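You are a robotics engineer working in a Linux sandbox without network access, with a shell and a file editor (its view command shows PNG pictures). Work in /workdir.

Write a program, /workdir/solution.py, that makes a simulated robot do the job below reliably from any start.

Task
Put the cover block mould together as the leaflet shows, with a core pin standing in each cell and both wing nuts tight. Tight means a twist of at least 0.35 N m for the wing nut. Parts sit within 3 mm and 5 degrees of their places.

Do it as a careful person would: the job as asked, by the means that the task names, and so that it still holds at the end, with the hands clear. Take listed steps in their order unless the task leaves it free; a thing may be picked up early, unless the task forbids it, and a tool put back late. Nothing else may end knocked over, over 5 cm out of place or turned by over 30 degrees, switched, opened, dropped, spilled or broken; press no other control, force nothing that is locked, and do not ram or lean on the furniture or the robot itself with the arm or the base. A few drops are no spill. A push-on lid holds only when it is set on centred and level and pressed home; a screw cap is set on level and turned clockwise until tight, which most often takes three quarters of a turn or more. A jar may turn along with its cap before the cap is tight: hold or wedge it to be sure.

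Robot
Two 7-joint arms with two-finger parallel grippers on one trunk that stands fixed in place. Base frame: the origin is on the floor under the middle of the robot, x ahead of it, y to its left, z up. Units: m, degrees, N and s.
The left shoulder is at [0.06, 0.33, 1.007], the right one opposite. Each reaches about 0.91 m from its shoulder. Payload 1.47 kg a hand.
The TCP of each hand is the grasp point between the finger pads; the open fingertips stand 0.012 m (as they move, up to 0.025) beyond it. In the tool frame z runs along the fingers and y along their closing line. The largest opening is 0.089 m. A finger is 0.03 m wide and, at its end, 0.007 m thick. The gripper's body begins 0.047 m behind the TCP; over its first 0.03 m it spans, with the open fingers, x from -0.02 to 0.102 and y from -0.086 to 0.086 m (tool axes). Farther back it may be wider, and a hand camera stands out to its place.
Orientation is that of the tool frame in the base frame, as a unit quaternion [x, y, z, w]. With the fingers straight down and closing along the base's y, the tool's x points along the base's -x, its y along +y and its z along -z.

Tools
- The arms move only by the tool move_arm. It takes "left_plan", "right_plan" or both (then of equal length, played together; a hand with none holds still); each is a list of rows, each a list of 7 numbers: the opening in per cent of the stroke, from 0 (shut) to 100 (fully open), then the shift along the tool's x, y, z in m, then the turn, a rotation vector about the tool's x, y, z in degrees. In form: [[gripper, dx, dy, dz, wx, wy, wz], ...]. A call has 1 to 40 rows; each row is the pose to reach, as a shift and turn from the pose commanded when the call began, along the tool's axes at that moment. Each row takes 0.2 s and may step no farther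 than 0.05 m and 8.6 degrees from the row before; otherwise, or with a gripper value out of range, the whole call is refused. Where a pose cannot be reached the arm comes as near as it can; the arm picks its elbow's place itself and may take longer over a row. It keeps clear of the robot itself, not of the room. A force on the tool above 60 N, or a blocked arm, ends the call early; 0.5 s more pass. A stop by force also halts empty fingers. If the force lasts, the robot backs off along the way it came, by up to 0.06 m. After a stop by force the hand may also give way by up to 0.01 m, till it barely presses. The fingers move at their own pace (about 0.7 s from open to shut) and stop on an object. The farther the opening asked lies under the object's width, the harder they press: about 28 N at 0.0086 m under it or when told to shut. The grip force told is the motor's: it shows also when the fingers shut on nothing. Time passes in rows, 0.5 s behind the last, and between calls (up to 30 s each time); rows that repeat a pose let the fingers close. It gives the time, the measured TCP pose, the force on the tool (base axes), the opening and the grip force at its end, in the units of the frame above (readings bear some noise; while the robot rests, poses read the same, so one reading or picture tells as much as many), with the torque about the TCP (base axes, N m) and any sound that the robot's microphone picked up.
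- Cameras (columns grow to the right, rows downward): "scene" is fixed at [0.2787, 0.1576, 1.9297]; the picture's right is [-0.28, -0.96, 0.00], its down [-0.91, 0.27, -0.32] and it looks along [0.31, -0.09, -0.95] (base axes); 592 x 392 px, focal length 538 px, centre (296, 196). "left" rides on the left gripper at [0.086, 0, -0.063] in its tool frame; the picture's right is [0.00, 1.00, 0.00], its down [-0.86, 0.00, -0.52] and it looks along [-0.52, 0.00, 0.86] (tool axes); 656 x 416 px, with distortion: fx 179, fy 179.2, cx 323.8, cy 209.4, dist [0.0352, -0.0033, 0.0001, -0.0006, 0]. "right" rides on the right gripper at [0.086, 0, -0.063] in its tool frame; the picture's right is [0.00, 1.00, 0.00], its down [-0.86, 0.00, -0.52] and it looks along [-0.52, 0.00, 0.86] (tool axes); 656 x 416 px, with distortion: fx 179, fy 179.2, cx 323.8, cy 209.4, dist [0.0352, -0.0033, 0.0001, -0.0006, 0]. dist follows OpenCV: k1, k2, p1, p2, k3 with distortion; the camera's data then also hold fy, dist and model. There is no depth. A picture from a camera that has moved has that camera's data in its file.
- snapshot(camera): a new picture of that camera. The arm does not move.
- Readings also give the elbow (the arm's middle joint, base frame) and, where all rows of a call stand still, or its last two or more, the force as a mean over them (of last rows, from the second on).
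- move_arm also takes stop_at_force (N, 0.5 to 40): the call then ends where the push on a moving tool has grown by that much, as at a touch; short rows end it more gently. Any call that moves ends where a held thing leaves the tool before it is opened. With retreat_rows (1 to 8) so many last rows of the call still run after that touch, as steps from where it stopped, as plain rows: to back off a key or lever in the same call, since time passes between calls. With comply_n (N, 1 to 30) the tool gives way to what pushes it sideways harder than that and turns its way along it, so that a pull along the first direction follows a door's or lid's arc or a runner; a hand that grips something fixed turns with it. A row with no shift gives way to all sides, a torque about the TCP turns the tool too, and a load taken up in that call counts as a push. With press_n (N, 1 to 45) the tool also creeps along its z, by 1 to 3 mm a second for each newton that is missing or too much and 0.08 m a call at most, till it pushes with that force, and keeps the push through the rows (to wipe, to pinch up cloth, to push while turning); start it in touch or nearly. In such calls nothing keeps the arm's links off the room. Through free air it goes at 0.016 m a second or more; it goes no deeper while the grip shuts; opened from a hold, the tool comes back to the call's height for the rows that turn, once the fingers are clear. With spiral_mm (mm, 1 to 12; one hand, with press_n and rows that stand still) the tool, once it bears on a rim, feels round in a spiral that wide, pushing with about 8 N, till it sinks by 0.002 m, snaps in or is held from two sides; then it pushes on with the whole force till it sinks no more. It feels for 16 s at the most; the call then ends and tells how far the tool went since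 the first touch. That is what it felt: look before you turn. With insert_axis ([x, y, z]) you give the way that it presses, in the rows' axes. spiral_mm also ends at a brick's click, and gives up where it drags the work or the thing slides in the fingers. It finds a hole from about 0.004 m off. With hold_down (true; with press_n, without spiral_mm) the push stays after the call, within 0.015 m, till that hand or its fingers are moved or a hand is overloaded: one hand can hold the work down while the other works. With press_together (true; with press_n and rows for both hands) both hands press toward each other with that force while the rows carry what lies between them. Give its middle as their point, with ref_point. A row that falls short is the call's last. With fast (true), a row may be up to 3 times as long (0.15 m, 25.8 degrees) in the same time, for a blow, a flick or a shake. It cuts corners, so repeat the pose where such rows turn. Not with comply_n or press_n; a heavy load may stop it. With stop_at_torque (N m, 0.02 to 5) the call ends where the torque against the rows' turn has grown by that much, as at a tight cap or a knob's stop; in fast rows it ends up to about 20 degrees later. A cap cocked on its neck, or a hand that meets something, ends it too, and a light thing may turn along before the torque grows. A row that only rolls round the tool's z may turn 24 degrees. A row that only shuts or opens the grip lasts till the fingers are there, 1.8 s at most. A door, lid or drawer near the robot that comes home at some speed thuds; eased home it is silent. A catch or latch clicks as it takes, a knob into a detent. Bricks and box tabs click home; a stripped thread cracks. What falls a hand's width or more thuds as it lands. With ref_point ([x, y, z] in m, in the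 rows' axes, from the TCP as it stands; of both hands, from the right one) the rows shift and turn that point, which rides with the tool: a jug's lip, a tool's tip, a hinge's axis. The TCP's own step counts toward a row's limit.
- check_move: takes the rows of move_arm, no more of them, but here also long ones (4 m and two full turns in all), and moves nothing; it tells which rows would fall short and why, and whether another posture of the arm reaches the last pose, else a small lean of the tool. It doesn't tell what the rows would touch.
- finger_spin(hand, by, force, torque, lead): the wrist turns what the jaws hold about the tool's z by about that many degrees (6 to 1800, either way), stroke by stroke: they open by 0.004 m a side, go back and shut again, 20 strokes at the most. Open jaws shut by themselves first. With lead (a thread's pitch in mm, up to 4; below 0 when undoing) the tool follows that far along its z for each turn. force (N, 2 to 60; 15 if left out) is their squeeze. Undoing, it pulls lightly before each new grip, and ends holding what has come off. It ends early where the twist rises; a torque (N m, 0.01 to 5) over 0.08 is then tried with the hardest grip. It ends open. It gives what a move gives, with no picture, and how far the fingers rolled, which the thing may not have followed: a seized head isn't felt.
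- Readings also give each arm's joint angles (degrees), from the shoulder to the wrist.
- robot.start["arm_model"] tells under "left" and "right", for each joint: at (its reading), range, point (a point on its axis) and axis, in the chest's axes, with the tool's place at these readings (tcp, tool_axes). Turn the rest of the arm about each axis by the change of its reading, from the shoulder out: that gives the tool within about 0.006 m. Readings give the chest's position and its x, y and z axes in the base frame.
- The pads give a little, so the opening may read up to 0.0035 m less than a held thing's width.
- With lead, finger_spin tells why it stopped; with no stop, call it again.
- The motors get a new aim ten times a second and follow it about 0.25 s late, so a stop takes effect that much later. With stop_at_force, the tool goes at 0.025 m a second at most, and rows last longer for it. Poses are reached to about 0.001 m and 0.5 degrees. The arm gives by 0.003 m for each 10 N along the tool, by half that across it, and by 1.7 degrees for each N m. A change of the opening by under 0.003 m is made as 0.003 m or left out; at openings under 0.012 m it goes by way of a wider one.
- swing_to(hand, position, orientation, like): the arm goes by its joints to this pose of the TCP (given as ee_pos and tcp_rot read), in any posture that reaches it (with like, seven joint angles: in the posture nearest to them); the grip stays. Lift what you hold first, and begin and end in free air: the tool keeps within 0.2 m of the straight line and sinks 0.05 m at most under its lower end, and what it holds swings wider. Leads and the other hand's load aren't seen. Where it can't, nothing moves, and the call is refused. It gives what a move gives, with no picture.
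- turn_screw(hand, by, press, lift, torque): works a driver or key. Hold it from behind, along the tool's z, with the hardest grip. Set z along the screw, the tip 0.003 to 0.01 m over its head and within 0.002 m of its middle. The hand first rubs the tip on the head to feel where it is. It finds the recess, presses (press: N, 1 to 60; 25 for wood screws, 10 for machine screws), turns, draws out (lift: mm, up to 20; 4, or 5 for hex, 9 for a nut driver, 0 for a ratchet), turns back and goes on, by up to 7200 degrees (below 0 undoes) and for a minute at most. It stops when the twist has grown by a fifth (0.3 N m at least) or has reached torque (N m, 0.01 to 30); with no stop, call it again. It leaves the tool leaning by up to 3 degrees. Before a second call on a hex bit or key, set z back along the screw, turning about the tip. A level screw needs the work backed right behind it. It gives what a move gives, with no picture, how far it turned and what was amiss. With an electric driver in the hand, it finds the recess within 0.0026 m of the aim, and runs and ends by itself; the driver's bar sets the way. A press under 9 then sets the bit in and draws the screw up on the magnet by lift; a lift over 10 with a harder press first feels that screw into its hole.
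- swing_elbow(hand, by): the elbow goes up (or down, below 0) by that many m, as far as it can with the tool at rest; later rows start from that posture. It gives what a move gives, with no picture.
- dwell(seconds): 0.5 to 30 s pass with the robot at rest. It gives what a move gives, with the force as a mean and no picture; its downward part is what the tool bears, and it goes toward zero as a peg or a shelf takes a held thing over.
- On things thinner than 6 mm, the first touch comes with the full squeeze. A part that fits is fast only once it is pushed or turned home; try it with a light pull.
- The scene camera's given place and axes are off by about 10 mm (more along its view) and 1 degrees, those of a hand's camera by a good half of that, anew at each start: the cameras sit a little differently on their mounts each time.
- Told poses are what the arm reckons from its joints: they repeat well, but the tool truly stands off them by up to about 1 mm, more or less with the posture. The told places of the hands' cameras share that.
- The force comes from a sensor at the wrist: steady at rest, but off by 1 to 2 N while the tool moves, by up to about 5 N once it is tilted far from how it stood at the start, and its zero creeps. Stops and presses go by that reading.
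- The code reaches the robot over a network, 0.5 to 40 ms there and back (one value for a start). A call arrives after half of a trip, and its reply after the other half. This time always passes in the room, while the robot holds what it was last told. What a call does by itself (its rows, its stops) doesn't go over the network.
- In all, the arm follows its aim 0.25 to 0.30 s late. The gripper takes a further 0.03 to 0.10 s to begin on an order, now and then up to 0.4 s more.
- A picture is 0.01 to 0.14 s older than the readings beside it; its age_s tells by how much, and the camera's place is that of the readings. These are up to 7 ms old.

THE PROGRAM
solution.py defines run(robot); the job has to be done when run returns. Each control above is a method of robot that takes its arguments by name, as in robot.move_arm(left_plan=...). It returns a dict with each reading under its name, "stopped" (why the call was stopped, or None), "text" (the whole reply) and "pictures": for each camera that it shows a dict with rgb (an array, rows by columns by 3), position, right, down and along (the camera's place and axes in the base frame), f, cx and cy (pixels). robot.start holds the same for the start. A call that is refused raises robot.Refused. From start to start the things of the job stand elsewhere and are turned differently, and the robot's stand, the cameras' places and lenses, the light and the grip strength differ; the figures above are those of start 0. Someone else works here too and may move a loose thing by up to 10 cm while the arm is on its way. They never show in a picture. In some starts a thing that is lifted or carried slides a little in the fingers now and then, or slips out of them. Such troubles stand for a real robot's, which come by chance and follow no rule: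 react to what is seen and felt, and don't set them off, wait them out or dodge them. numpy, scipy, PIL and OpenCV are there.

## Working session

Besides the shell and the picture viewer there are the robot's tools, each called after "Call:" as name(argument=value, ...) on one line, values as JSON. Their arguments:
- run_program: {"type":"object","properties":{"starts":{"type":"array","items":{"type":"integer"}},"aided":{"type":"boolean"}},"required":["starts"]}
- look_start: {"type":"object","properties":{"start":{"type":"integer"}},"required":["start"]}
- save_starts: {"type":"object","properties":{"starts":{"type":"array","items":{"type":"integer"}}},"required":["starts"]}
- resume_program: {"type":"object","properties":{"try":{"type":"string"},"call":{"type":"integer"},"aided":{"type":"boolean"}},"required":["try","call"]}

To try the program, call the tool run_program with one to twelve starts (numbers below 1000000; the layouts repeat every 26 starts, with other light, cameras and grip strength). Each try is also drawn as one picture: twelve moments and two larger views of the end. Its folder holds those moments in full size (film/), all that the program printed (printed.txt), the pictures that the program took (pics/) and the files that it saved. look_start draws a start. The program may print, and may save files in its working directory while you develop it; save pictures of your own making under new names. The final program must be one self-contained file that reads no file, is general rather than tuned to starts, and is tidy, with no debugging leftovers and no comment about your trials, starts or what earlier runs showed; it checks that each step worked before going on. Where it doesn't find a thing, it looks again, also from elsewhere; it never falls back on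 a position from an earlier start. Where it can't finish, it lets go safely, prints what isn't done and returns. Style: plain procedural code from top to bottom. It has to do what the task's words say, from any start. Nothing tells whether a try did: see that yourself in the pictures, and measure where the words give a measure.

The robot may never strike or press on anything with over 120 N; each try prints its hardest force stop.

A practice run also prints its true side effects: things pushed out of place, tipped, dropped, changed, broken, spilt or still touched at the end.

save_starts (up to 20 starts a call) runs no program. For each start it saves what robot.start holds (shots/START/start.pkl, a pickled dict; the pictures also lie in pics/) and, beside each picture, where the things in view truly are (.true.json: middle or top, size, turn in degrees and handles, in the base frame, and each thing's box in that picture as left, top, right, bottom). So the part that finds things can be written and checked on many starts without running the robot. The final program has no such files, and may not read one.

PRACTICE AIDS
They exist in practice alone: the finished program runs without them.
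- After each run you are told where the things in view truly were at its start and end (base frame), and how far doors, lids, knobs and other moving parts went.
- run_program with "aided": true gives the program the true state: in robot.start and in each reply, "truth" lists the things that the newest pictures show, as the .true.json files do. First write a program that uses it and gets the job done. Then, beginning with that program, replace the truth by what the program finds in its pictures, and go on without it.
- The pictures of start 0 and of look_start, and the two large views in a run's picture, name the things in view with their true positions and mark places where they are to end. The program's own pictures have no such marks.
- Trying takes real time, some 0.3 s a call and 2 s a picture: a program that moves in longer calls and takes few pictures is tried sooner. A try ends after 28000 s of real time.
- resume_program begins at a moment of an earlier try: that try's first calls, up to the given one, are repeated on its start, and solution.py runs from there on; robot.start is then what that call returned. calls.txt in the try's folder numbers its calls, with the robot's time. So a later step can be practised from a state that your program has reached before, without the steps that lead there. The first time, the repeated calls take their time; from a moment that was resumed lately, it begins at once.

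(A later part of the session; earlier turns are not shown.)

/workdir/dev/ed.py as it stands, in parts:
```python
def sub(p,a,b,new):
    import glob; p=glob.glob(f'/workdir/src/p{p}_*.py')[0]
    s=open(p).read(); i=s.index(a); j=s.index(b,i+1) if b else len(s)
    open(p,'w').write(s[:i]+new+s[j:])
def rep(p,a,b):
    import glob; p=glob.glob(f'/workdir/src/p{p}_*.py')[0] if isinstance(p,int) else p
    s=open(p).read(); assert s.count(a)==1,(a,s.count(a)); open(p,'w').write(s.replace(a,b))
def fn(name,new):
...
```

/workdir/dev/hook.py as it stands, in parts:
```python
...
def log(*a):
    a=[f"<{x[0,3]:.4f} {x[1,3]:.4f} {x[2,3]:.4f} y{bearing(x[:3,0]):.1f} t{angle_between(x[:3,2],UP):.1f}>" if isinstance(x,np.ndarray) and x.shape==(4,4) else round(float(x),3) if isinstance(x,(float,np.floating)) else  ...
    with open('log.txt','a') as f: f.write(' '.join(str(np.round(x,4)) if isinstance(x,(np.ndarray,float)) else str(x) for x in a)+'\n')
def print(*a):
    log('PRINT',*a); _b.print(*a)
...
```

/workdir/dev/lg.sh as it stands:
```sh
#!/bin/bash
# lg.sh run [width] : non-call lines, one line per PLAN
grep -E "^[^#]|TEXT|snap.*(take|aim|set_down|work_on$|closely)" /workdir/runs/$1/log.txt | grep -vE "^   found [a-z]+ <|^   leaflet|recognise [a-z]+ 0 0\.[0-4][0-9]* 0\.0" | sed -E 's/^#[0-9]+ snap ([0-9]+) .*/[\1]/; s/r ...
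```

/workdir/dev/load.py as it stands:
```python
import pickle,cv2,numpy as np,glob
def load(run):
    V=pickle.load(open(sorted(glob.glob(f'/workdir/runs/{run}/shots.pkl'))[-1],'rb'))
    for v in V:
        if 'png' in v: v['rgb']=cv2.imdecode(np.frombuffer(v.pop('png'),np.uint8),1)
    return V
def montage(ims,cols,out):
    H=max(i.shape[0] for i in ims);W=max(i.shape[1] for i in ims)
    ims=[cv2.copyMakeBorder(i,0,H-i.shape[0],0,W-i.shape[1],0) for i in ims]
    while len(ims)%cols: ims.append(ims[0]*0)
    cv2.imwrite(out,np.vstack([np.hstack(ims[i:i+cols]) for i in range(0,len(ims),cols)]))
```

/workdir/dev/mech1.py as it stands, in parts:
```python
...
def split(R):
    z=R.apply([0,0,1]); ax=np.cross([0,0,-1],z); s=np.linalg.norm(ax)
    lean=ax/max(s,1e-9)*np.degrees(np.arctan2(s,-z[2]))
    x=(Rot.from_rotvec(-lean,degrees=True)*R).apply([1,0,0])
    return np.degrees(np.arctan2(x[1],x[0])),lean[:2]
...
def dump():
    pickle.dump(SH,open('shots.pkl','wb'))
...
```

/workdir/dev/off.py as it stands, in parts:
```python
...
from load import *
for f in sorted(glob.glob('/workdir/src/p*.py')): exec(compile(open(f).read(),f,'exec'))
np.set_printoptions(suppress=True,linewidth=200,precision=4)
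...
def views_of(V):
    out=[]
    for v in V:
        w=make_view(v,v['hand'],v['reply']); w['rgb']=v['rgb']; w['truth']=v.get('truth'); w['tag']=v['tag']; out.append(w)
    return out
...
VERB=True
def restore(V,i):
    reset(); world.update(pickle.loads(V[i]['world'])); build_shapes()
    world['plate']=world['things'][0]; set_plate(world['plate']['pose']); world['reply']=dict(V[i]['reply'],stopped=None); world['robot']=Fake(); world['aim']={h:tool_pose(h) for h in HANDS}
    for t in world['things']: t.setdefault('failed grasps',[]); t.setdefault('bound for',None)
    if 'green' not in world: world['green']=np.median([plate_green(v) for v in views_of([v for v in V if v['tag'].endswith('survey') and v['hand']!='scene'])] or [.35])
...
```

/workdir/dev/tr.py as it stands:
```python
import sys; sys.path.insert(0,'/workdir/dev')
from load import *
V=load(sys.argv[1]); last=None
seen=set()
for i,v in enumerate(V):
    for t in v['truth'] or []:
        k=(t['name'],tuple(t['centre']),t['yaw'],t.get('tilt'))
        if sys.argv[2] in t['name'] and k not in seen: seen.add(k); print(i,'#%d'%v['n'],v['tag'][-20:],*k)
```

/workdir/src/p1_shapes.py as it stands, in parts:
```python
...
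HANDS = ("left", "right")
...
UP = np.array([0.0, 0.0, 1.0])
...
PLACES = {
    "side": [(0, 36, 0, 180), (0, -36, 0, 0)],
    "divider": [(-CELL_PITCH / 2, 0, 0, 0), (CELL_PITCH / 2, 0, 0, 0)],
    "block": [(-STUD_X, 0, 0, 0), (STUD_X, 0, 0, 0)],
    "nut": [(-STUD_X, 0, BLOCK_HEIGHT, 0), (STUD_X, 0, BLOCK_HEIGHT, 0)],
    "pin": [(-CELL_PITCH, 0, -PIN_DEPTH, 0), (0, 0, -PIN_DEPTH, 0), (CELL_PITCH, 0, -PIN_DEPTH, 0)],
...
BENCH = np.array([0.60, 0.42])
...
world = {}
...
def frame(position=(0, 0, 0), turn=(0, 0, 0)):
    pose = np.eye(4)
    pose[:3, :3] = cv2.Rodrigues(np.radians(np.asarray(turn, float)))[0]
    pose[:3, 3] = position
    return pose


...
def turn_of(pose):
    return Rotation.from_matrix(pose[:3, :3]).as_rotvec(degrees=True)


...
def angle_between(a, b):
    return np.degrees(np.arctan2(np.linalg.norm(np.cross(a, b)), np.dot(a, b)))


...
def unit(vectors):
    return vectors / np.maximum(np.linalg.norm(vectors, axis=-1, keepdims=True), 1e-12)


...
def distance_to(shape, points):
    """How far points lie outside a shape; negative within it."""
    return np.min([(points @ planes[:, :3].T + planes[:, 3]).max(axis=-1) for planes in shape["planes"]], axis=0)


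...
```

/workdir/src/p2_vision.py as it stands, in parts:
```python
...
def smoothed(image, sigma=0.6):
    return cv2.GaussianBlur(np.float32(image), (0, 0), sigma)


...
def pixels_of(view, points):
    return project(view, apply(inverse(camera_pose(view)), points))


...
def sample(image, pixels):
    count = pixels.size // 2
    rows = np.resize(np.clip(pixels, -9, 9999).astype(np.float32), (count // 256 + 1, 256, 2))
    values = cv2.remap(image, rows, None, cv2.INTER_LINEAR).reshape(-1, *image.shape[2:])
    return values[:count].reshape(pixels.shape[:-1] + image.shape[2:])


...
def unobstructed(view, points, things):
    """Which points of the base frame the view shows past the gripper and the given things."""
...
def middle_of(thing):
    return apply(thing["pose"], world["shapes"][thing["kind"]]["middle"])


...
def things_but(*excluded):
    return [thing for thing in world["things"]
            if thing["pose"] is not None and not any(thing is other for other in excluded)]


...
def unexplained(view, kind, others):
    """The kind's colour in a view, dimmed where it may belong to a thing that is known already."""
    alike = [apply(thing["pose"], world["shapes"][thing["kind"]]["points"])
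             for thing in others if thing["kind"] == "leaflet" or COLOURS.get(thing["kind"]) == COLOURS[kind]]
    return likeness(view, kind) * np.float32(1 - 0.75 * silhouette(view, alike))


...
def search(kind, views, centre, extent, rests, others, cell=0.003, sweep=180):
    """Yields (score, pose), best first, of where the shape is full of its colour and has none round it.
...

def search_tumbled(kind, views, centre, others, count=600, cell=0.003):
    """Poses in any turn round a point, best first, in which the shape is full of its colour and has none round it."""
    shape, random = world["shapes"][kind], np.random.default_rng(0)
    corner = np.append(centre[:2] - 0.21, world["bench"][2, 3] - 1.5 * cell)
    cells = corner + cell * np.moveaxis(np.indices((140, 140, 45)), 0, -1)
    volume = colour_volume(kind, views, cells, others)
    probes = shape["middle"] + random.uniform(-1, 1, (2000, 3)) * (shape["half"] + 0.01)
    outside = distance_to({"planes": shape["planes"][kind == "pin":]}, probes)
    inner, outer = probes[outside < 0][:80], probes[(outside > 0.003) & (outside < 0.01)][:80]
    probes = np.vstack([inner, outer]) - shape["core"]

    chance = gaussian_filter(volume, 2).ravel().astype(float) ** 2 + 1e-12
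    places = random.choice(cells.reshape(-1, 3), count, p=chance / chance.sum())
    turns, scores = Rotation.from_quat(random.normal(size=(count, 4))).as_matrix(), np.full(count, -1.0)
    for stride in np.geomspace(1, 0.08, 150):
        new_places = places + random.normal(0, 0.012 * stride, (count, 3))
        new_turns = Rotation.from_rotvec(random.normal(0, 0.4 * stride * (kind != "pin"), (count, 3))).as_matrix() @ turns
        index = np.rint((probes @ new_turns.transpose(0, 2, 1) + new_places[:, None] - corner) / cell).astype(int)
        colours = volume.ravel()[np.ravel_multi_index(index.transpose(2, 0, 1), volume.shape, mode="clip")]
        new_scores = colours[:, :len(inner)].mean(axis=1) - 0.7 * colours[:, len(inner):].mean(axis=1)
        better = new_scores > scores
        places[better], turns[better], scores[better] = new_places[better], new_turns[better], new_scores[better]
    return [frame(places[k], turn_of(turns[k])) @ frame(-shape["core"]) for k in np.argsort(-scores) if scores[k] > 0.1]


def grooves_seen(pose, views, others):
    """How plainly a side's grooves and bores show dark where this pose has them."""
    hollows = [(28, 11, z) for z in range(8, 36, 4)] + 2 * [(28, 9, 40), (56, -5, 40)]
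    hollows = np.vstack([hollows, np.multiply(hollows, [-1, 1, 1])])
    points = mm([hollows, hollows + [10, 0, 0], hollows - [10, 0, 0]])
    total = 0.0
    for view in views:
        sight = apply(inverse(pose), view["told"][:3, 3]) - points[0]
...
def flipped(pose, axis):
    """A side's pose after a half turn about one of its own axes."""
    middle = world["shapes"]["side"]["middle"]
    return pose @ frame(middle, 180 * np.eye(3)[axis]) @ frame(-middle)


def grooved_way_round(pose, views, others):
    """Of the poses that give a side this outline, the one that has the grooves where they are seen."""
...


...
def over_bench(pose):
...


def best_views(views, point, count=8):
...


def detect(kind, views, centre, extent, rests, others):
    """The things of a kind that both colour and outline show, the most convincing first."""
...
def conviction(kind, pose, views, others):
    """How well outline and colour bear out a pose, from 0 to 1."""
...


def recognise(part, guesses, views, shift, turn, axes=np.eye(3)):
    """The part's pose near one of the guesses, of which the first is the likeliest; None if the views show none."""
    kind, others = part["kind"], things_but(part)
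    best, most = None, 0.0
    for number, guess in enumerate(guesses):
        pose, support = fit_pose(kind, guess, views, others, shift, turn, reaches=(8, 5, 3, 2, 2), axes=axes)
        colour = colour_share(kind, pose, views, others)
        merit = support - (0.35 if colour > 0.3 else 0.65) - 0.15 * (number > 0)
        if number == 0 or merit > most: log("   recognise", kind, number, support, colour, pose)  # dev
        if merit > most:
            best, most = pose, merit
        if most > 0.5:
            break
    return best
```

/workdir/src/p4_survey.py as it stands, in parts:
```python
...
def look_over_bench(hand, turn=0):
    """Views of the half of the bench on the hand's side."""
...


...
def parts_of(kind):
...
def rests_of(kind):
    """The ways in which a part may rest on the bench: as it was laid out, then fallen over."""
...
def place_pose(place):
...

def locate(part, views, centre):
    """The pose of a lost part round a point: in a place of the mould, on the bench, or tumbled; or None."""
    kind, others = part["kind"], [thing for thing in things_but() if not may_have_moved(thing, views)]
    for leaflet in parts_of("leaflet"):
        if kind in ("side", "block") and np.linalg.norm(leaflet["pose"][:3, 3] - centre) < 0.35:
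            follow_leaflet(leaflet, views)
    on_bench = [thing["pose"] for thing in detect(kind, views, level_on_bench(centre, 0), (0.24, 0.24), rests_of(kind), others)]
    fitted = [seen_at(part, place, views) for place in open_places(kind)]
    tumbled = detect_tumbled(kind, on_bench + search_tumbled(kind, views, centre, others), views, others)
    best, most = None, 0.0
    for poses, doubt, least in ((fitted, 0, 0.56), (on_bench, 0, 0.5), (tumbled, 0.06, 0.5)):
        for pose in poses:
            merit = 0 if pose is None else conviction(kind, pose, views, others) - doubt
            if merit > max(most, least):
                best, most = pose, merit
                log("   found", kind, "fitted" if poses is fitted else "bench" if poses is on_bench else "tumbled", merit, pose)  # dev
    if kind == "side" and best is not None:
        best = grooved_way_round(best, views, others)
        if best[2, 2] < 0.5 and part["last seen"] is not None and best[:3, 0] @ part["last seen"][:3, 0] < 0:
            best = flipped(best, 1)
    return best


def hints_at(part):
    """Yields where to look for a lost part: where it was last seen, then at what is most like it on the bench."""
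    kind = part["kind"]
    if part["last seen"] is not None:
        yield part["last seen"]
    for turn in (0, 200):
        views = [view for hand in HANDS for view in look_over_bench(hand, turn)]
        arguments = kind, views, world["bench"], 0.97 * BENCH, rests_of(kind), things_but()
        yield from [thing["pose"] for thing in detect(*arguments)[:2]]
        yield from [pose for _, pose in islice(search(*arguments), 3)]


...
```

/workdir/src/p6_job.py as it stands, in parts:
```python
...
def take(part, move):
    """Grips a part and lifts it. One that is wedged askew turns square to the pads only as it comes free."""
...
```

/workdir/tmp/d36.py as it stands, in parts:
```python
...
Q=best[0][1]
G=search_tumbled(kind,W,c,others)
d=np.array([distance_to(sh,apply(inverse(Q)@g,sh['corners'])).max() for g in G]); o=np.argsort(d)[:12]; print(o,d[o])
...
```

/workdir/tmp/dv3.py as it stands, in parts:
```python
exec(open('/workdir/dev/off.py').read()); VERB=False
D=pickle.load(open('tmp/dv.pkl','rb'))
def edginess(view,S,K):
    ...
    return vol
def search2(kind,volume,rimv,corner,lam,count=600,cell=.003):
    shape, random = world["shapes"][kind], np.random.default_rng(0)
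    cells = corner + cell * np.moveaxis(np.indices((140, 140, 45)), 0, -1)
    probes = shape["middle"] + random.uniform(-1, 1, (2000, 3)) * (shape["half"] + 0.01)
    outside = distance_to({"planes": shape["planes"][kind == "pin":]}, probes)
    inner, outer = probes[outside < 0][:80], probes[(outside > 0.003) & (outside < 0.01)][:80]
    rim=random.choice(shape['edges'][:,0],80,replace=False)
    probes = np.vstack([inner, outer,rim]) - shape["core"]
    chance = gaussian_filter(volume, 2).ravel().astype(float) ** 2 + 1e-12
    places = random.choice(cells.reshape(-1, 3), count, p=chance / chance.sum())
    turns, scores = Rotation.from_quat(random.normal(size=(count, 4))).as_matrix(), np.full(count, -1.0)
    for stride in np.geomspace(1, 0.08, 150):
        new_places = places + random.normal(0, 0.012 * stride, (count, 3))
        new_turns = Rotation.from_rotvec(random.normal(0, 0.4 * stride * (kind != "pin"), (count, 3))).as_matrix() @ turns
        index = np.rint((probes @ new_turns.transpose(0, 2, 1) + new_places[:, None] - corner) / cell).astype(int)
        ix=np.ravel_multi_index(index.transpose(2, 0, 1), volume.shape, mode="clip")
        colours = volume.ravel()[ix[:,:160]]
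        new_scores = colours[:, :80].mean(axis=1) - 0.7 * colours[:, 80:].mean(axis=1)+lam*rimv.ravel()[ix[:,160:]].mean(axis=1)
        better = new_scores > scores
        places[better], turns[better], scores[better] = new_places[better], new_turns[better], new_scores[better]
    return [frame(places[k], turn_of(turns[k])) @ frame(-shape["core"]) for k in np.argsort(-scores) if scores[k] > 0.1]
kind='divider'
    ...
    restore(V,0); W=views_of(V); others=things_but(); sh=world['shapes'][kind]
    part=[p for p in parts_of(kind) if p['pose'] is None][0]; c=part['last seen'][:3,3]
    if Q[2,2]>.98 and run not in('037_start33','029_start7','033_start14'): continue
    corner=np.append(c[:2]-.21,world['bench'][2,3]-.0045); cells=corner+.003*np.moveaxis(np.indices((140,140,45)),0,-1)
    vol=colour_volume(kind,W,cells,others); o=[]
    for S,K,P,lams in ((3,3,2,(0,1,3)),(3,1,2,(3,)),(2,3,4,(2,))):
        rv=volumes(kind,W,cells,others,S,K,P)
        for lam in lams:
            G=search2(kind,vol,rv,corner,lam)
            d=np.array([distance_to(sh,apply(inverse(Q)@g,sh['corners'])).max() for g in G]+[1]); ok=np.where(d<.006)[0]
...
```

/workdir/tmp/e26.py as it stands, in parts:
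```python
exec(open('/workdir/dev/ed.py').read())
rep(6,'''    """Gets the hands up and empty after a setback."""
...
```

```bash
cd /workdir && python3 - <<'E'
s=open('tmp/dv3.py').read()
a=s.index("    for stride in np.geomspace"); b=s.index("    return [frame(places[k]")
s=s[:a]+'''    for generation in range(GEN):
        if generation:
            order=np.argsort(-scores); worse=order[count//KEEP:]; parents=random.choice(order[:count//KEEP],len(worse))
            spins=np.eye(3)[random.integers(3,size=len(worse))]*random.uniform(-np.pi,np.pi,(len(worse),1))
            places[worse],turns[worse],scores[worse]=places[parents],turns[parents]@Rotation.from_rotvec(spins).as_matrix(),-1
        for stride in np.geomspace(1 if not generation else ST, 0.08, STEPS):
            new_places = places + random.normal(0, 0.012 * stride, (count, 3))
            new_turns = Rotation.from_rotvec(random.normal(0, 0.4 * stride * (kind != "pin"), (count, 3))).as_matrix() @ turns
            index = np.rint((probes @ new_turns.transpose(0, 2, 1) + new_places[:, None] - corner) / cell).astype(int)
            ix=np.ravel_multi_index(index.transpose(2, 0, 1), volume.shape, mode="clip")
            colours = volume.ravel()[ix[:,:160]]
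            new_scores = colours[:, :80].mean(axis=1) - 0.7 * colours[:, 80:].mean(axis=1)+lam*rimv.ravel()[ix[:,160:]].mean(axis=1)
            better = new_scores > scores
            places[better], turns[better], scores[better] = new_places[better], new_turns[better], new_scores[better]
'''+s[b:]
s=s.replace("corner,lam,count","corner,lam,GEN,STEPS,ST,KEEP,count").replace("search2(kind,vol,rv,corner,lam)","search2(kind,vol,rv,corner,*lam)")
s=s.replace("((3,3,2,(0,1,3)),(3,1,2,(3,)),(2,3,4,(2,)))","((3,3,2,((1,5,40,.3,3),(2,5,40,.3,3),(1,8,25,.25,2),(.5,5,40,.3,3))),(2,2,2,((1.5,5,40,.3,3),)))")
open('tmp/dv3.py','w').write(s)
E
time (OMP_NUM_THREADS=1 python3 tmp/dv3.py 0 > tmp/o0 2>&1 & OMP_NUM_THREADS=1 python3 tmp/dv3.py 1 > tmp/o1 2>&1; wait); sort tmp/o0 tmp/o1
```

```text
029_start2 31    1/18     2/13     0/25     1/33     0/23 
029_start7 38    -/0      -/0     15/2     13/2      -/0  
029_start8 34    0/58     0/28     0/31     0/63     0/39 
029_start8 46    -/0      -/0      -/0      -/0      -/0  
029_start8 53    0/21     0/13     0/8      0/21     0/12 
031_start2 0    2/36     1/15     1/23     0/32     6/19 
031_start2 6    0/7      1/8      0/9      4/5      0/6  
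033_start12 49    7/24     0/13     6/18     0/20     1/8  
033_start12 55    0/3      1/1      1/9      2/1      0/3  
033_start14 31    -/0      -/0      -/0      -/0      -/0  
033_start5 36    2/29     4/16     1/31     0/42    10/23 
033_start5 42    0/6      0/11     0/6      0/5      3/5  
035_start21 33   12/8    154/2      -/0     23/4      0/8  
035_start21 39    1/14     4/18     3/8      5/3      0/12 
037_start32 37    0/32     0/22     0/18     0/25     0/18 
037_start33 38    0/1      -/0      1/2      -/0     19/2  
037_start33 49    -/0    320/1    327/1      -/0      -/0  
037_start33 55    0/10     0/9      -/0      8/9      0/9  
037_start36 34    -/0      0/3      1/4     41/2     54/1  
real	1m17.841s
user	2m25.038s
sys	0m2.699s
```

```bash
cd /workdir && cat dev/ed.py && cp -r src tmp/src_old && cat > dev/mkreg.py <<'E'
import pickle,numpy as np
cases=pickle.load(open('/workdir/tmp/cases.pkl','rb')); seen=set(); out=[]; C={}
for run,i,kind,n,T,tilt,onm in cases:
    key=(run,kind,tuple(np.round(T,2)),(tilt or 0)//5)
    if key in seen or n<3: continue
    seen.add(key)
    if run not in C: C={run:pickle.load(open(f'/workdir/runs/{run}/shots.pkl','rb'))}
    out.append((run,i,kind,T,tilt,onm,C[run][i:i+n]))
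pickle.dump(out,open('/workdir/tmp/reg.pkl','wb')); print(len(out))
E
python3 dev/mkreg.py
cat > dev/reg.py <<'E'
# reg.py srcdir k n [kind] : locate on the saved cases
import sys
exec(open('/workdir/dev/off.py').read().replace('/workdir/src',sys.argv[1])); VERB=False
for run,i,kind,T,tilt,onm,V in pickle.load(open('/workdir/tmp/reg.pkl','rb'))[int(sys.argv[2])::int(sys.argv[3])]:
    if len(sys.argv)>4 and kind not in sys.argv[4]: continue
    if not onm and tilt<3 and kind!='divider': continue
    for v in V: v['rgb']=cv2.imdecode(np.frombuffer(v.pop('png'),np.uint8),1)
    restore(V,0); W=views_of(V)
    part=[p for p in parts_of(kind) if p['pose'] is None][0]; t=time.time(); c=part['last seen'][:3,3]
    if np.abs(c-T)[:2].max()>.2: continue
    part['pose']=p=locate(part,W,c); t=time.time()-t
    if p is None: r='NONE'
    else:
        e=np.linalg.norm(middle_of(part)-T)*1000; dt=abs(angle_between(p[:3,2],UP)-tilt)
        r=f"{'ok' if e<5 and dt<10 else 'BAD'} e{e:.0f} dt{dt:.0f} cv{conviction(kind,p,W,things_but(part)):.2f}"
    print(f'{run}:{i}:{kind}',tilt,'M' if onm else '-',r,f'{t:.0f}s',flush=True)
    for v in V: v.pop('rgb')
E
python3 - <<'E'
exec(open('/workdir/dev/ed.py').read())
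fn('colour_volume','''def edginess(view):
    slope = np.linalg.norm(np.dstack(np.gradient(smoothed(view["contrast"], 0.8), axis=(0, 1))), axis=2)
    return cv2.dilate(slope ** 2 / (slope ** 2 + 3.0 ** 2), np.ones((3, 3)))


def volumes(kind, views, cells, others):
    """How well the views that show a cell of space agree that it has the kind's colour, and that it lies on an edge."""
    colours = np.array([sample(unexplained(view, kind, others), pixels_of(view, cells)) for view in views])
    likely = np.pad(gaussian_filter(colours.mean(axis=0), 1)[2:-2, 2:-2, 2:-2] > 0.2, 2)
    seen = np.array([unobstructed(view, cells[likely], others) for view in views])
    edges = [sample(edginess(view), pixels_of(view, cells[likely])) for view in views]
    agreed = np.zeros((2, *likely.shape), np.float32)
    agreed[:, likely] = ((seen * [colours[:, likely], edges]).sum(axis=1) / np.maximum(seen.sum(axis=0), 2.5)) ** 2
    return gaussian_filter(agreed[0], 0.6), agreed[1]
''')
fn('search_tumbled','''def search_tumbled(kind, views, centre, others, count=600, cell=0.003):
    """Poses in any turn round a point, best first, that have the kind's colour inside only, and edges on their edges.

    Random poses climb in ever smaller strides; then the worse half gives way to turned copies of the better half.
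    """
    shape, random = world["shapes"][kind], np.random.default_rng(0)
    corner = np.append(centre[:2] - 0.21, world["bench"][2, 3] - 1.5 * cell)
    cells = corner + cell * np.moveaxis(np.indices((140, 140, 45)), 0, -1)
    colour, edge = volumes(kind, views, cells, others)
    probes = shape["middle"] + random.uniform(-1, 1, (8000, 3)) * (shape["half"] + 0.01)
    outside = distance_to({"planes": shape["planes"][kind == "pin":]}, probes)
    groups = probes[outside < 0], probes[(outside > 0.003) & (outside < 0.01)], shape["edges"][:, 0]
    probes = np.vstack([random.permutation(group)[:80] for group in groups]) - shape["core"]

    chance = gaussian_filter(colour, 2).ravel().astype(float) ** 2 + 1e-12
    places = random.choice(cells.reshape(-1, 3), count, p=chance / chance.sum())
    turns, scores = Rotation.from_quat(random.normal(size=(count, 4))).as_matrix(), np.full(count, -1.0)
    for longest in [1.0] + 7 * [0.25]:
        worse, parents = np.argsort(scores).reshape(2, -1)
        spins = random.choice(np.eye(3), len(worse)) * random.uniform(-np.pi, np.pi, (len(worse), 1))
        places[worse], turns[worse] = places[parents], turns[parents] @ Rotation.from_rotvec(spins).as_matrix()
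        scores[worse] = -1.0
        for stride in np.geomspace(longest, 0.08, 30):
            new_places = places + random.normal(0, 0.012 * stride, (count, 3))
            new_turns = Rotation.from_rotvec(random.normal(0, 0.4 * stride, (count, 3))).as_matrix() @ turns
            index = np.rint((probes @ new_turns.transpose(0, 2, 1) + new_places[:, None] - corner) / cell).astype(int)
            inner, outer, rim = np.split(np.ravel_multi_index(index.T, colour.shape, mode="clip"), 3)
            new_scores = (colour.take(inner) - 0.7 * colour.take(outer) + edge.take(rim)).mean(axis=0)
            better = new_scores > scores
            places[better], turns[better], scores[better] = new_places[better], new_turns[better], new_scores[better]
    return [frame(places[k], turn_of(turns[k])) @ frame(-shape["core"]) for k in np.argsort(-scores) if scores[k] > 0.1]
''')
E
(OMP_NUM_THREADS=1 timeout 570 python3 dev/reg.py /workdir/src 0 2 divider,pin > tmp/o0 2>&1 & OMP_NUM_THREADS=1 timeout 570 python3 dev/reg.py /workdir/src 1 2 divider,pin > tmp/o1 2>&1; wait); cat tmp/o0 tmp/o1 | wc -l;  cat tmp/o0 tmp/o1 | grep -v " ok "; head -3 tmp/o0
```

```text
def sub(p,a,b,new):
    import glob; p=glob.glob(f'/workdir/src/p{p}_*.py')[0]
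    s=open(p).read(); i=s.index(a); j=s.index(b,i+1) if b else len(s)
    open(p,'w').write(s[:i]+new+s[j:])
def rep(p,a,b):
    import glob; p=glob.glob(f'/workdir/src/p{p}_*.py')[0] if isinstance(p,int) else p
    s=open(p).read(); assert s.count(a)==1,(a,s.count(a)); open(p,'w').write(s.replace(a,b))
def fn(name,new):
    "replace (or with new='' delete) a top-level function"
    import glob,re
    for p in glob.glob('/workdir/src/p*.py'):
        s=open(p).read(); m=re.search(r'^def '+name+r'\(.*?(?=\n\n\n|\Z)',s,re.S|re.M)
        if m:
            tail=s[m.end():]
            if not new.strip(): open(p,'w').write((s[:m.start()]+tail.lstrip('\n')).rstrip('\n')+'\n'); return
            open(p,'w').write(s[:m.start()]+new.strip('\n')+(tail or '\n')); return
    raise KeyError(name)
213
82
035_start20:33:divider 7 - NONE 17s
037_start32:31:divider 48 M BAD e1 dt92 cv0.57 16s
033_start11:101:pin 4 M BAD e110 dt1 cv0.95 9s
028_start31:49:pin 85 - ok e1 dt0 cv0.84 12s
029_start0:51:pin 38 M ok e1 dt0 cv0.88 13s
029_start1:31:divider 0 - ok e1 dt1 cv0.83 14s
```

```bash
cd /workdir && cp tmp/o0 tmp/n0; cp tmp/o1 tmp/n1; (OMP_NUM_THREADS=1 timeout 570 python3 dev/reg.py /workdir/src 0 2 side,block,nut > tmp/o0 2>&1 & OMP_NUM_THREADS=1 timeout 570 python3 dev/reg.py /workdir/src 1 2 side,block,nut > tmp/o1 2>&1; wait); cat tmp/o0 tmp/o1 | wc -l;  cat tmp/o0 tmp/o1 | grep -v " ok "; cat tmp/n0 tmp/n1 | grep divider | sort
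```

```text
59
026_start17:31:divider 0 - ok e2 dt0 cv0.91 13s
029_start1:31:divider 0 - ok e1 dt1 cv0.83 14s
029_start2:31:divider 58 M ok e1 dt1 cv0.84 16s
029_start3:31:divider 0 - ok e0 dt0 cv0.84 14s
029_start4:31:divider 0 - ok e1 dt0 cv0.89 14s
029_start7:38:divider 0 M ok e2 dt0 cv0.81 17s
029_start8:34:divider 44 M ok e1 dt0 cv0.72 17s
029_start8:41:divider 45 M ok e1 dt0 cv0.81 15s
029_start8:46:divider 90 - ok e1 dt0 cv0.74 16s
029_start8:53:divider 90 - ok e0 dt0 cv0.87 13s
029_start9:33:divider 0 - ok e1 dt0 cv0.81 12s
031_start2:0:divider 58 M ok e1 dt0 cv0.76 14s
031_start2:6:divider 90 - ok e2 dt0 cv0.83 13s
033_start11:36:divider 0 - ok e1 dt1 cv0.79 13s
033_start12:49:divider 48 M ok e1 dt0 cv0.77 16s
033_start12:55:divider 90 - ok e1 dt0 cv0.91 12s
033_start14:31:divider 0 M ok e2 dt0 cv0.74 16s
033_start15:33:divider 0 - ok e1 dt0 cv0.84 13s
033_start5:36:divider 58 M ok e0 dt1 cv0.84 16s
033_start5:42:divider 90 - ok e1 dt0 cv0.87 13s
035_start20:33:divider 7 - NONE 17s
035_start21:33:divider 59 M ok e1 dt0 cv0.76 16s
035_start21:39:divider 90 - ok e0 dt0 cv0.86 12s
036_start17:40:divider 0 - ok e1 dt0 cv0.90 16s
036_start24:45:divider 0 - ok e1 dt1 cv0.87 14s
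036_start26:31:divider 0 - ok e1 dt0 cv0.87 14s
037_start25:34:divider 10 - ok e1 dt1 cv0.91 15s
037_start29:41:divider 0 - ok e1 dt0 cv0.77 13s
037_start30:47:divider 63 M ok e1 dt1 cv0.69 17s
037_start32:31:divider 48 M BAD e1 dt92 cv0.57 16s
037_start32:37:divider 90 - ok e1 dt0 cv0.82 11s
037_start33:38:divider 0 - ok e1 dt0 cv0.85 13s
037_start33:49:divider 89 M ok e0 dt0 cv0.78 14s
037_start33:55:divider 90 - ok e1 dt0 cv0.83 11s
037_start34:34:divider 7 - ok e1 dt0 cv0.86 15s
037_start35:31:divider 0 - ok e1 dt0 cv0.83 12s
037_start36:34:divider 41 M ok e1 dt0 cv0.83 19s
```

```bash
cd /workdir && dev/lg.sh 035_start20 | cut -c1-300 | grep -i divider; dev/lg.sh 037_start32 | cut -c1-300 | grep -i divider; dev/lg.sh 033_start11 | cut -c1-300 | grep -i pin
```

```text
PLAN divider (-28.0, 0, 0, 0) right 38 .02 [-1. -7. 0] False [32] r 0 .95 .66 
 PRINT INJECT divider rise work_on/insert/travel 
 PRINT Setback: a divider slipped out of the fingers [33] [34] [35] [36] [47] [48] [49] [50] [51] [52] [53] [54] found divider bench .57 found divider tumbled .76 
PLAN divider (-28.0, 0, 0, 0) right 34 .02 [. -. 0] False [55] r 0 .95 .76 [56] r 0 .84 .39 ih [-. -.1 -.2] [-.1 . -.1] plate .89 [.1 -.2 0] [. . -.04] short .0 
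PLAN divider (28.0, 0, 0, 0) right 23 .02 [-. . 0] False [57] r 0 .98 .71 [58] r 0 .6 .94 ih [-. -.3 .2] [.1 -. -.1] plate .96 [-.3 -.2 0] [. . .04] short -.7 [59] [60] [61] r 0 .75 .76 sits [.7 .2 .5] [. -.4 .2] r 0 .71 .50 sits [.4 .3 .6] [-.3 .2 .2] 
PLAN divider (-28.0, 0, 0, 0) left 23 .02 [-. -. 0] False [30] r 0 .78 .69 
 PRINT INJECT divider end work_on/insert/aim 
 PRINT Setback: a divider slipped out of the fingers [31] [32] [33] [34] r 0 .23 .38 r 0 .31 .46 found divider tumbled .51 
PLAN rescue divider ('left', 161, (.0089), ([-., ., 0])) [35] r 0 .62 .63 [36] r 0 .28 .25 [37] [38] [39] [40] r 0 .26 .21 r 0 .30 .43 found divider bench .82 
PLAN divider (-28.0, 0, 0, 0) left 158 .07 [-26. -16. 0] ('STOPOVER', True, ([.627, .446, .741])) [41] r 0 .92 .89 [42] r 0 1.0 .63 ih [-.5 -. .8] [. .7 .1] 
PLAN divider (-28.0, 0, 0, 0) left 23 .02 [-. -. 0] False [43] r 0 .87 .76 [44] r 0 .46 1.0 ih [-. -.1 -.2] [. . -0] plate .9 [.1 .1 0] [. . .02] short .1 
PLAN divider (28.0, 0, 0, 0) left 24 .02 [-. -. 0] False [45] r 0 .79 .58 [46] r 0 .38 1.0 ih [-. .2 -.5] [. -. .1] plate .9 [.1 -.1 0] [. . .02] short -.3 [47] [48] [49] r 0 .75 .79 sits [-.2 .2 .6] [-1. -.2 -0] r 0 .76 .76 sits [-.2 .1 .7] [-.6 -.2 .1] 
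PLAN pin (-56.0, 0, -12.0, 0) left 114 .03 [-19. -12. 0] False [63] r 0 .92 1.0 
 PRINT INJECT pin end work_on/insert/aim 
 PRINT Setback: a pin slipped out of the fingers [64] [65] [66] [67] r 0 .26 .10 r 6 .89 .56 found pin fitted .89 sits [-8.9 -.5 2.1] [1.1 -16.2 -.2] 
PLAN rescue pin ('left', 113, (.0174), ([-., ., 0])) [68] r 0 1.0 .58 [69] r 0 1.0 .24 ih [-.6 .3 .6] [-.1 .9 0] [70] [71] [72] [73] found pin bench .85 
PLAN pin (-56.0, 0, -12.0, 0) left 151 .03 [-1. -23. 0] ('STOPOVER', True, ([.632, .336, .732])) [74] r 0 .92 .5 
 PRINT Setback: a pin slipped out of the fingers [75] [76] [77] [78] found pin bench .87 
PLAN pin (-56.0, 0, -12.0, 0) left 158 .03 [-9. -23. 0] ('STOPOVER', True, ([.632, .336, .732])) [79] r 0 .92 .5 [80] r 0 .83 .47 ih [-.2 -. 1.6] [. -. -0] 
PLAN pin (-56.0, 0, -12.0, 0) left 54 .03 [-. . 0] False [81] r 0 .68 .52 [82] r 0 .9 .25 r 3 .77 .60 ih [.2 .1 11.5] [-. -2.2 -0] plate .98 [. -.1 0] [. . -.01] short -3.2 r 0 .31 .63 r 6 .93 .64 r 0 1.0 .40 r 0 1.0 .61 
PLAN pin (0, 0, -12.0, 0) right 92 .03 [. -7. 0] False [86] r 0 .65 .85 [87] r 0 .91 .5 ih [.8 -. .8] [. 1. 0] plate .83 [-.4 .6 0] [. . -.06] short -.7 r 0 .79 .74 r 0 .76 .70 r 0 .72 .87 
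PLAN pin (56.0, 0, -12.0, 0) right 58 .03 [-. -. 0] False [91] r 0 .8 .75 [92] r 0 .56 .5 ih [.6 . .5] [. 1. 0] plate .79 [-.1 .2 0] [. . .05] short -.5 r 0 .34 .98 r 2 .82 .99 r 3 .83 1.0 r 12 .84 .99 r 0 .33 .97 r 2 .54 .73 r 6 .58 .59 r 0 .2 .45 r 1 .84 .74 r 0 .69 .73 r 0 .78 .99 [98] [99] [100]
 PRINT Setback: a pin does not sit in its place r 0 .94 .79 sits [. -.1 0] [.4 -.2 -0] r 0 .96 .82 sits [2. .2 .2] [-.3 3.5 0] 
 PRINT Setback: a pin does not sit in its place [101] [102] [103] [104] r 0 .95 .79 r 0 .94 .85 found pin fitted .95 [105] [106] [107] [108] r 0 .95 .0 r 0 .96 .81 found pin fitted .97 sits [2. .2 .2] [-.2 3.3 -0] 
PLAN pin (56.0, 0, -12.0, 0) left 95 .03 [3. . -0] False [109] r 0 .89 .75 [110] r 0 .86 .26 ih [-. -.1 -.5] [. .2 0] plate .92 [-. -.2 0] [. . -.03] short .7 r 0 .77 .44 sits [1.9 -. .4] [.3 3. -0] 
PLAN pin (-56.0, 0, -12.0, 0) left 91 .03 [3. -. 0] False [112] r 0 1.0 .75 [113] r 0 .92 .28 ih [.7 -. .5] [. 1.1 0] plate .95 [-. .1 0] [. . -.07] short -.3 r 0 .85 .71 [115] [116] [117] r 0 .95 .82 sits [-.2 -.2 .6] [.1 .1 -0] r 0 .94 .79 sits [.1 -.1 .4] [.6 . -0] r 0 .94 .82 sits [.2 -.1 .6] [.
```

```bash
cd /workdir && cat tmp/n0 tmp/n1 tmp/o0 tmp/o1 | awk '{print $7,$1,$2,$3}' | sort | head -16; cat > tmp/j5.py <<'E'
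import re,glob,ast
for f in sorted(glob.glob('/workdir/runs/0[23]*/log.txt')):
    if f.split('/')[-2]<'026': continue
    last={}
    for l in open(f):
        m=re.match(r'#(\d+) t\d+ (\S+) ([lr]) .* j(\[[-\d, ]+\])',l)
        if not m: continue
        j=ast.literal_eval(m[4]); p=last.get(m[3]); last[m[3]]=j
        if p and (abs(j[4]-p[4])>70 or j[5]<8): print(f.split('/')[-2],m[1],m[2],p,j)
E
python3 tmp/j5.py
```

```text
 035_start20:33:divider 7 -
cv0.57 037_start32:31:divider 48 M
cv0.69 037_start30:47:divider 63 M
cv0.71 035_start21:56:nut 0 M
cv0.72 029_start8:34:divider 44 M
cv0.72 033_start12:89:pin 4 -
cv0.72 035_start20:80:pin 4 -
cv0.74 029_start8:46:divider 90 -
cv0.74 033_start14:31:divider 0 M
cv0.74 037_start33:172:pin 85 -
cv0.75 033_start6:70:nut 0 M
cv0.76 031_start2:0:divider 58 M
cv0.76 035_start21:33:divider 59 M
cv0.76 037_start30:26:side 90 -
cv0.77 033_start12:49:divider 48 M
cv0.77 037_start25:98:pin 85 -
026_start16 161 work_on/drag [16, 70, 0, 51, 0, 19, 0] [18, 55, -2, 79, 0, 6, 2]
026_start16 162 work_on/drag/withdraw [18, 55, -2, 79, 0, 6, 2] [19, 43, -2, 93, 0, 4, 2]
026_start16 163 work_on/find_again/look_closely/set_opening [19, 43, -2, 93, 0, 4, 2] [19, 43, -2, 93, 0, 4, 2]
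026_start23 152 work_on/insert/travel [-5, 5, 28, 131, -78, 8, -51] [19, 13, 0, 120, 32, 21, -123]
028_start16 180 work_on/drag [16, 69, -1, 51, 2, 19, -1] [19, 55, -2, 79, 2, 6, 0]
028_start16 181 work_on/drag/withdraw [19, 55, -2, 79, 2, 6, 0] [20, 42, -3, 93, 2, 4, 0]
028_start16 182 work_on/find_again/look_closely/set_opening [20, 42, -3, 93, 2, 4, 0] [20, 42, -3, 93, 2, 4, 0]
028_start68 181 work_on/drag [16, 70, -1, 50, 2, 21, -1] [19, 54, -2, 79, 2, 7, 0]
028_start68 182 work_on/drag/withdraw [19, 54, -2, 79, 2, 7, 0] [19, 42, -2, 93, 2, 5, 0]
028_start68 183 work_on/find_again/look_closely/set_opening [19, 42, -2, 93, 2, 5, 0] [19, 42, -2, 93, 2, 5, 0]
033_start12 155 work_on/take/approach/travel [34, -6, 8, 144, -100, 15, 28] [58, -1, -10, 138, 108, -2, -103]
036_start19 231 work_on/take/approach/travel [5, 46, 0, 80, 11, 20, -68] [19, 65, -16, 62, 91, 10, -80]
036_start19 701 work_on/take/approach/travel [5, 16, -1, 117, 4, 34, -59] [8, 12, -1, 137, 23, 6, -27]
036_start19 703 work_on/take [8, 12, -1, 137, 23, 6, -27] [10, 14, -3, 136, 28, 6, -31]
036_start19 704 work_on/take/lower [10, 14, -3, 136, 28, 6, -31] [4, 24, 4, 131, 31, 0, -35]
036_start19 705 work_on/take/set_opening [4, 24, 4, 131, 31, 0, -35] [4, 24, 4, 131, 31, 0, -35]
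037_start30 136 work_on/take/approach/travel [32, -3, 7, 140, 79, 21, -10] [73, 7, -33, 121, -165, -13, 164]
037_start30 137 work_on/take/approach/travel [73, 7, -33, 121, -165, -13, 164] [66, 0, -15, 138, -89, 24, 18]
```

```bash
cd /workdir && python3 - <<'E'
exec(open('/workdir/dev/ed.py').read())
sub(4,'''    best, most = None, 0.0
    for poses, doubt, least''','''def hints_at''','''    best, most = None, 0.0
    for poses, doubt in ((fitted, 0), (on_bench, 0), (tumbled, 0.06)):
        for pose in poses:
            merit = 0 if pose is None else conviction(kind, pose, views, others)
            if merit > max(most + doubt, 0.56) and over_bench(pose) and len(best_views(views, pose[:3, 3])) > 1:
                best, most = pose, merit - doubt
                log("   found", kind, "fitted" if poses is fitted else "bench" if poses is on_bench else "tumbled", merit, pose)  # dev
    if kind == "side" and best is not None:
        best = same_way_up(grooved_way_round(best, views, others), part["last seen"])
    return best


''')
rep(4,'''def locate(part, views, centre):''','''def same_way_up(pose, before):
    """A fallen side's pose with its ends where they were before; one that stood on end has its top farther off."""
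    if before is None or pose[2, 2] > 0.5:
        return pose
    lengthwise = before[:3, 0] + before[2, 0] * unit((pose - before)[:3, 3] * [1, 1, 0])
    return pose if pose[:3, 0] @ lengthwise > 0 else flipped(pose, 1)


def locate(part, views, centre):''')
fn('hints_at','''def hints_at(part):
    """Yields where to look for a lost part: where it was last seen, at what is most like it, and on the mould."""
    if part["last seen"] is not None:
        yield part["last seen"]
    for turn in (0, 200):
        views = [view for hand in HANDS for view in look_over_bench(hand, turn)]
        arguments = part["kind"], views, world["bench"], 0.97 * BENCH, rests_of(part["kind"]), things_but()
        yield from [thing["pose"] for thing in detect(*arguments)[:2]]
        yield from [place_pose(place) for place in PLACES["block"]]
        yield from [pose for _, pose in islice(search(*arguments), 3)]
''')
E
dev/lg.sh 037_start25 | cut -c1-260 | grep -i nut; python3 dev/tr.py 037_start25 nut
```

```text
PLAN nut (-103.0, 0, 49.6, 0) left 25 .07 [-. -. 0] False [62] r 0 .81 .92 
 PRINT INJECT nut mid work_on/start_thread/travel 
 PRINT Setback: a nut slipped out of the fingers [63] [64] [65] [66] found nut tumbled .72 found nut tumbled .73 found nut tumbled .73 found nut tumbled .73 found nut tumbled .74 
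PLAN nut (-103.0, 0, 49.6, 0) left 26 .07 [1. 1. -0] False [67] r 0 .95 .87 
 PRINT Setback: a nut slipped out of the fingers [68] [69] [70] [71] found nut bench .73 found nut tumbled .74 found nut tumbled .74 found nut tumbled .74 
PLAN nut (-103.0, 0, 49.6, 0) left 143 .06 [23. 5. -0] ('STOPOVER', False, ([.602, .208, .745])) [72] r 0 .78 .70 
 PRINT Setback: a nut slipped out of the fingers [73] [74] [75] [76] found nut tumbled .84 found nut tumbled .85 
PLAN nut (-103.0, 0, 49.6, 0) left 24 .07 [-. -. 0] False [77] r 0 .95 .88 
 PRINT Setback: a nut slipped out of the fingers [78] [79] [80] [81] found nut tumbled .78 
PLAN nut (-103.0, 0, 49.6, 0) left 24 .07 [-1. -. 0] False [82] r 0 .94 .87 [83] r 0 .94 .82 ih [.3 -.3 .4] [.7 1.8 0] plate .68 [-.3 .4 -0] [. . .02] nut short -1.3 twists [.29 .35 .35 .32 .28 .36 .36 .51 .46 .55 .62] to go .002 
PLAN nut (103.0, 0, 49.6, 0) right 18 .07 [-. -. 0] False [84] r 0 .97 .76 
 PRINT Setback: a nut slipped out of the fingers [85] [86] [87] [88] found nut tumbled .71 found nut tumbled .72 found nut tumbled .73 
PLAN nut (103.0, 0, 49.6, 0) right 22 .07 [-. -1. 0] False [89] r 0 .94 .76 [90] r 0 .95 .64 ih [-1.1 -.2 .5] [-.2 .7 0] plate .70 [.2 .2 -0] [. . -.01] nut short -1.3 twists [.26 .32 .32 .31 .3 .28 .4 .39 .48 .46 .66 .77] to go .002 
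0 #4 survey wing nut (0.655, 0.333, 0.752) 171.0 0
0 #4 survey wing nut (0.423, -0.09, 0.752) 121.0 0
63 #298 d_again/look_closely wing nut (0.599, 0.207, 0.752) -173.0 0
68 #318 d_again/look_closely wing nut (0.641, 0.175, 0.75) 30.0 90
73 #343 d_again/look_closely wing nut (0.617, 0.186, 0.752) 138.0 0
78 #362 d_again/look_closely wing nut (0.562, 0.207, 0.752) 162.0 0
83 #381 _on/start_thread/aim wing nut (0.639, 0.076, 0.848) -159.0 1
84 #476 work_on/take/confirm wing nut (0.639, 0.075, 0.821) 116.0 0
85 #489 d_again/look_closely wing nut (0.484, -0.137, 0.752) -173.0 0
90 #507 _on/start_thread/aim wing nut (0.625, -0.139, 0.848) -117.0 1
91 #598 work_on/take/confirm wing nut (0.625, -0.138, 0.821) 130.0 0
```

```bash
cd /workdir && grep -n -B5 "nut slipped" runs/037_start25/log.txt | cut -c1-290 | tail -32
```

```text
368-#292 t518 work_on/start_thread/travel l [0.5992, 0.2074, 0.8562] SW err[ 0.6 -0.2 -0.2] 0.2d sr0.487,110 dj0  F[0.3, 0.8, -1.1] M[-0.11, 0.03, -0.01] gap52.5/27.6 j[13, 23, 0, 106, 0, 51, 110]
369-PRINT INJECT nut mid work_on/start_thread/travel
370-#295 t523 work_on/start_thread/travel l [0.5927, 0.0966, 0.88] SW err[ 0.1  0.8 -0.1] 0.2d sr0.520,135 dj0  F[0.4, 0.5, -0.1] M[-0.08, 0.05, -0.02] gap0.0/22.5 j[23, 26, 0, 97, 0, 57, 135]
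371:PRINT Setback: a nut slipped out of the fingers
--
396-#311 t559 work_on/take/lower l [0.6003, 0.2065, 0.7696] n15 g73 err[ 0.3 -0.2  0. ] 0.2d sr0.483,109 {'stop_at_force': 8} F[0.1, 0.7, -0.2] M[-0.12, 0.0, 0.0] gap72.9/0.0 j[15, 32, -2, 107, 1, 42, 109]
397-#312 t561 work_on/take/set_opening l [0.6004, 0.2064, 0.7699] n1 g0 err[ 0.4 -0.3  0.3] 0.2d sr0.483,109  F[0.0, 0.8, -0.2] M[-0.11, -0.01, -0.01] gap52.5/27.9 j[15, 32, -2, 107, 1, 42, 109]
398-#313 t563 work_on/take/rise l [0.5994, 0.2068, 0.8301] n7 g0 err[-0.6  0.1  0.5] 0.2d sr0.487,109  F[0.2, 0.7, -1.0] M[-0.11, 0.02, 0.0] gap52.5/27.5 j[15, 26, -2, 106, 1, 49, 109]
399-#314 t564 work_on/start_thread/travel l [0.5514, 0.2174, 0.8301] SW err[ 0.2 -0.5  0.2] 0.3d sr0.438,109 dj3  F[0.4, 0.6, -0.9] M[-0.09, 0.06, 0.0] gap52.5/27.2 j[16, 18, -3, 118, 1, 45, 109]
400-#315 t565 work_on/start_thread/travel l [0.5905, 0.1071, 0.8751] SW err[-2.2 11.6 -5.5] 1.6d sr0.513,132 dj3  F[0.6, -0.3, -0.1] M[0.01, 0.09, -0.01] gap0.0/22.4 j[24, 25, -2, 99, 1, 56, 132] STOP ft hand): the held thing left the tool; the commanded pose is now the measured one
401:PRINT Setback: a nut slipped out of the fingers
--
427-#333 t606 work_on/take/rise l [0.6402, 0.1695, 0.8333] n6 g0 err[0.2 0.  0.3] 0.4d sr0.584,141  F[-0.1, 0.8, -0.6] M[-0.13, 0.0, 0.01] gap52.7/27.9 j[23, 45, -1, 74, -20, 76, 152]
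428-#334 t607 work_on/set_down/travel l [0.6402, 0.1694, 0.8636] SW err[ 0.3 -0.1  0.3] 0.1d sr0.588,140 dj1  F[-0.1, 0.9, -0.6] M[-0.14, 0.0, 0.01] gap52.7/28.0 j[23, 43, -1, 73, -19, 79, 151]
429-#335 t609 work_on/set_down/travel l [0.628, 0.1784, 0.863] SW err[ 0.2  0.4 -0.3] 0.2d sr0.531,72 dj0  F[0.2, 0.8, -0.6] M[-0.12, 0.04, 0.0] gap52.7/28.3 j[22, 32, 0, 92, -26, 63, 88]
430-#336 t611 work_on/set_down/travel l [0.6159, 0.1865, 0.863] SW err[ 0.2 -0.  -0.3] 0.2d sr0.477,5 dj0  F[0.4, 0.9, -0.6] M[-0.11, 0.07, 0.0] gap52.7/28.1 j[22, 24, 0, 107, -34, 49, 27]
431-#337 t613 work_on/set_down/travel l [0.6043, 0.1947, 0.8635] SW err[ 0.7 -0.4  0.2] 0.4d sr0.427,-62 dj2  F[0.4, 0.6, -0.2] M[-0.08, 0.06, -0.03] gap0.0/19.9 j[19, 18, 2, 118, -48, 39, -29] STOP ft hand): the held thing left the tool; the commanded pose is now the measured one
432:PRINT Setback: a nut slipped out of the fingers
--
455-#354 t651 work_on/take l [0.6166, 0.1863, 0.8198] n3 g73 err[ 0.1 -0.1  0.3] 0.3d sr0.501,62  F[0.4, 0.5, -0.5] M[-0.08, 0.05, 0.0] gap72.9/0.1 j[15, 30, -1, 102, 1, 48, 62]
456-#355 t655 work_on/take/lower l [0.6163, 0.1858, 0.7698] n15 g73 err[-0.5 -0.2  0.3] 0.3d sr0.498,62 {'stop_at_force': 8} F[0.1, 0.6, -0.5] M[-0.09, 0.0, 0.01] gap72.9/0.0 j[15, 35, -1, 103, 1, 42, 62]
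457-#356 t657 work_on/take/set_opening l [0.6164, 0.1857, 0.77] n1 g0 err[-0.4 -0.3  0.5] 0.1d sr0.498,63  F[0.1, 0.6, -0.5] M[-0.09, 0.02, 0.0] gap52.5/27.5 j[15, 35, -1, 103, 1, 42, 62]
458-#357 t659 work_on/take/rise l [0.6162, 0.1864, 0.8293] n7 g0 err[-0.6  0.4 -0.2] 0.1d sr0.502,63  F[0.1, 0.5, -1.2] M[-0.07, 0.01, 0.0] gap52.5/28.1 j[15, 29, -1, 102, 1, 49, 62]
459-#358 t660 work_on/start_thread/travel l [0.5687, 0.1984, 0.83] SW err[ 0.5 -0.2  0.1] 0.2d sr0.452,63 dj1  F[0.1, 0.4, -0.5] M[-0.05, 0.01, 0.0] gap0.0/21.1 j[15, 20, -1, 115, 1, 44, 62] STOP ft hand): the held thing left the tool; the commanded pose is now the measured one
460:PRINT Setback: a nut slipped out of the fingers
--
594-#479 t882 work_on/take/set_opening r [0.4223, -0.0905, 0.768] n1 g0 err[-0.3 -0.2 -0.3] 0.1d sr0.358,-2  F[0.5, -0.1, 0.4] M[0.02, 0.07, -0.01] gap52.5/28.3 j[32, 15, 1, 136, -1, 29, 3]
595-#480 t884 work_on/take/rise r [0.4231, -0.0903, 0.8283] n7 g0 err[ 0.5 -0.  -0. ] 0.1d sr0.366,-2  F[0.3, -0.1, -0.3] M[0.01, 0.05, -0.01] gap52.5/28.0 j[32, 6, 2, 135, 0, 39, 2]
596-#481 t885 work_on/start_thread/travel r [0.3809, -0.1174, 0.828] SW err[-0.1  0.5  0. ] 0.2d sr0.316,-2 dj2  F[0.4, 0.1, 0.0] M[-0.01, 0.06, -0.01] gap52.5/27.1 j[32, -2, 2, 145, 0, 37, 2]
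597-#482 t887 work_on/start_thread/travel r [0.4798, -0.136, 0.8539] SW err[0.1 0.2 0.6] 0.4d sr0.397,68 dj0  F[0.2, 0.1, -0.2] M[-0.01, 0.03, 0.01] gap52.5/27.9 j[25, 8, 0, 128, 0, 44, -67]
598-#483 t888 work_on/start_thread/travel r [0.5, -0.1371, 0.8584] SW err[-78.3  17.3 -20.2] 50.1d sr0.415,80 dj55  F[1.6, 0.3, 0.6] M[-0.02, 0.17, -0.01] gap0.0/15.9 j[23, 10, 0, 124, 0, 46, -80] STOP ght hand): the held thing left the tool; the commanded pose is now the measured one
599:PRINT Setback: a nut slipped out of the fingers
```

```bash
cd /workdir && cat > tmp/sl.py <<'E'
import re,glob
from collections import Counter,defaultdict
P=Counter();S=Counter();per=Counter(); IH=defaultdict(list)
for f in sorted(glob.glob('/workdir/runs/0[23]*/log.txt')):
    if f.split('/')[-2]<'022': continue
    inj=False;n=0
    for l in open(f):
        if l.startswith('PLAN'): k=l.split()[1]; P[k]+=1; inj=False
        if 'INJECT' in l: inj=True
        if 'slipped out' in l and not inj: S[k]+=1; n+=1
        m=re.search(r'in hand change \[([^\]]*)\]',l)
        if m and float(m[1].split()[2])>1.8: IH[k].append(float(m[1].split()[2]))
    per[n]+=1
print(P,S,per,sep='\n')
for k in IH: print(k,sorted(IH[k]))
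E
python3 tmp/sl.py
```

```text
Traceback (most recent call last):
  File "/workdir/tmp/sl.py", line 10, in <module>
    if 'slipped out' in l and not inj: S[k]+=1; n+=1
                                         ^
NameError: name 'k' is not defined
```

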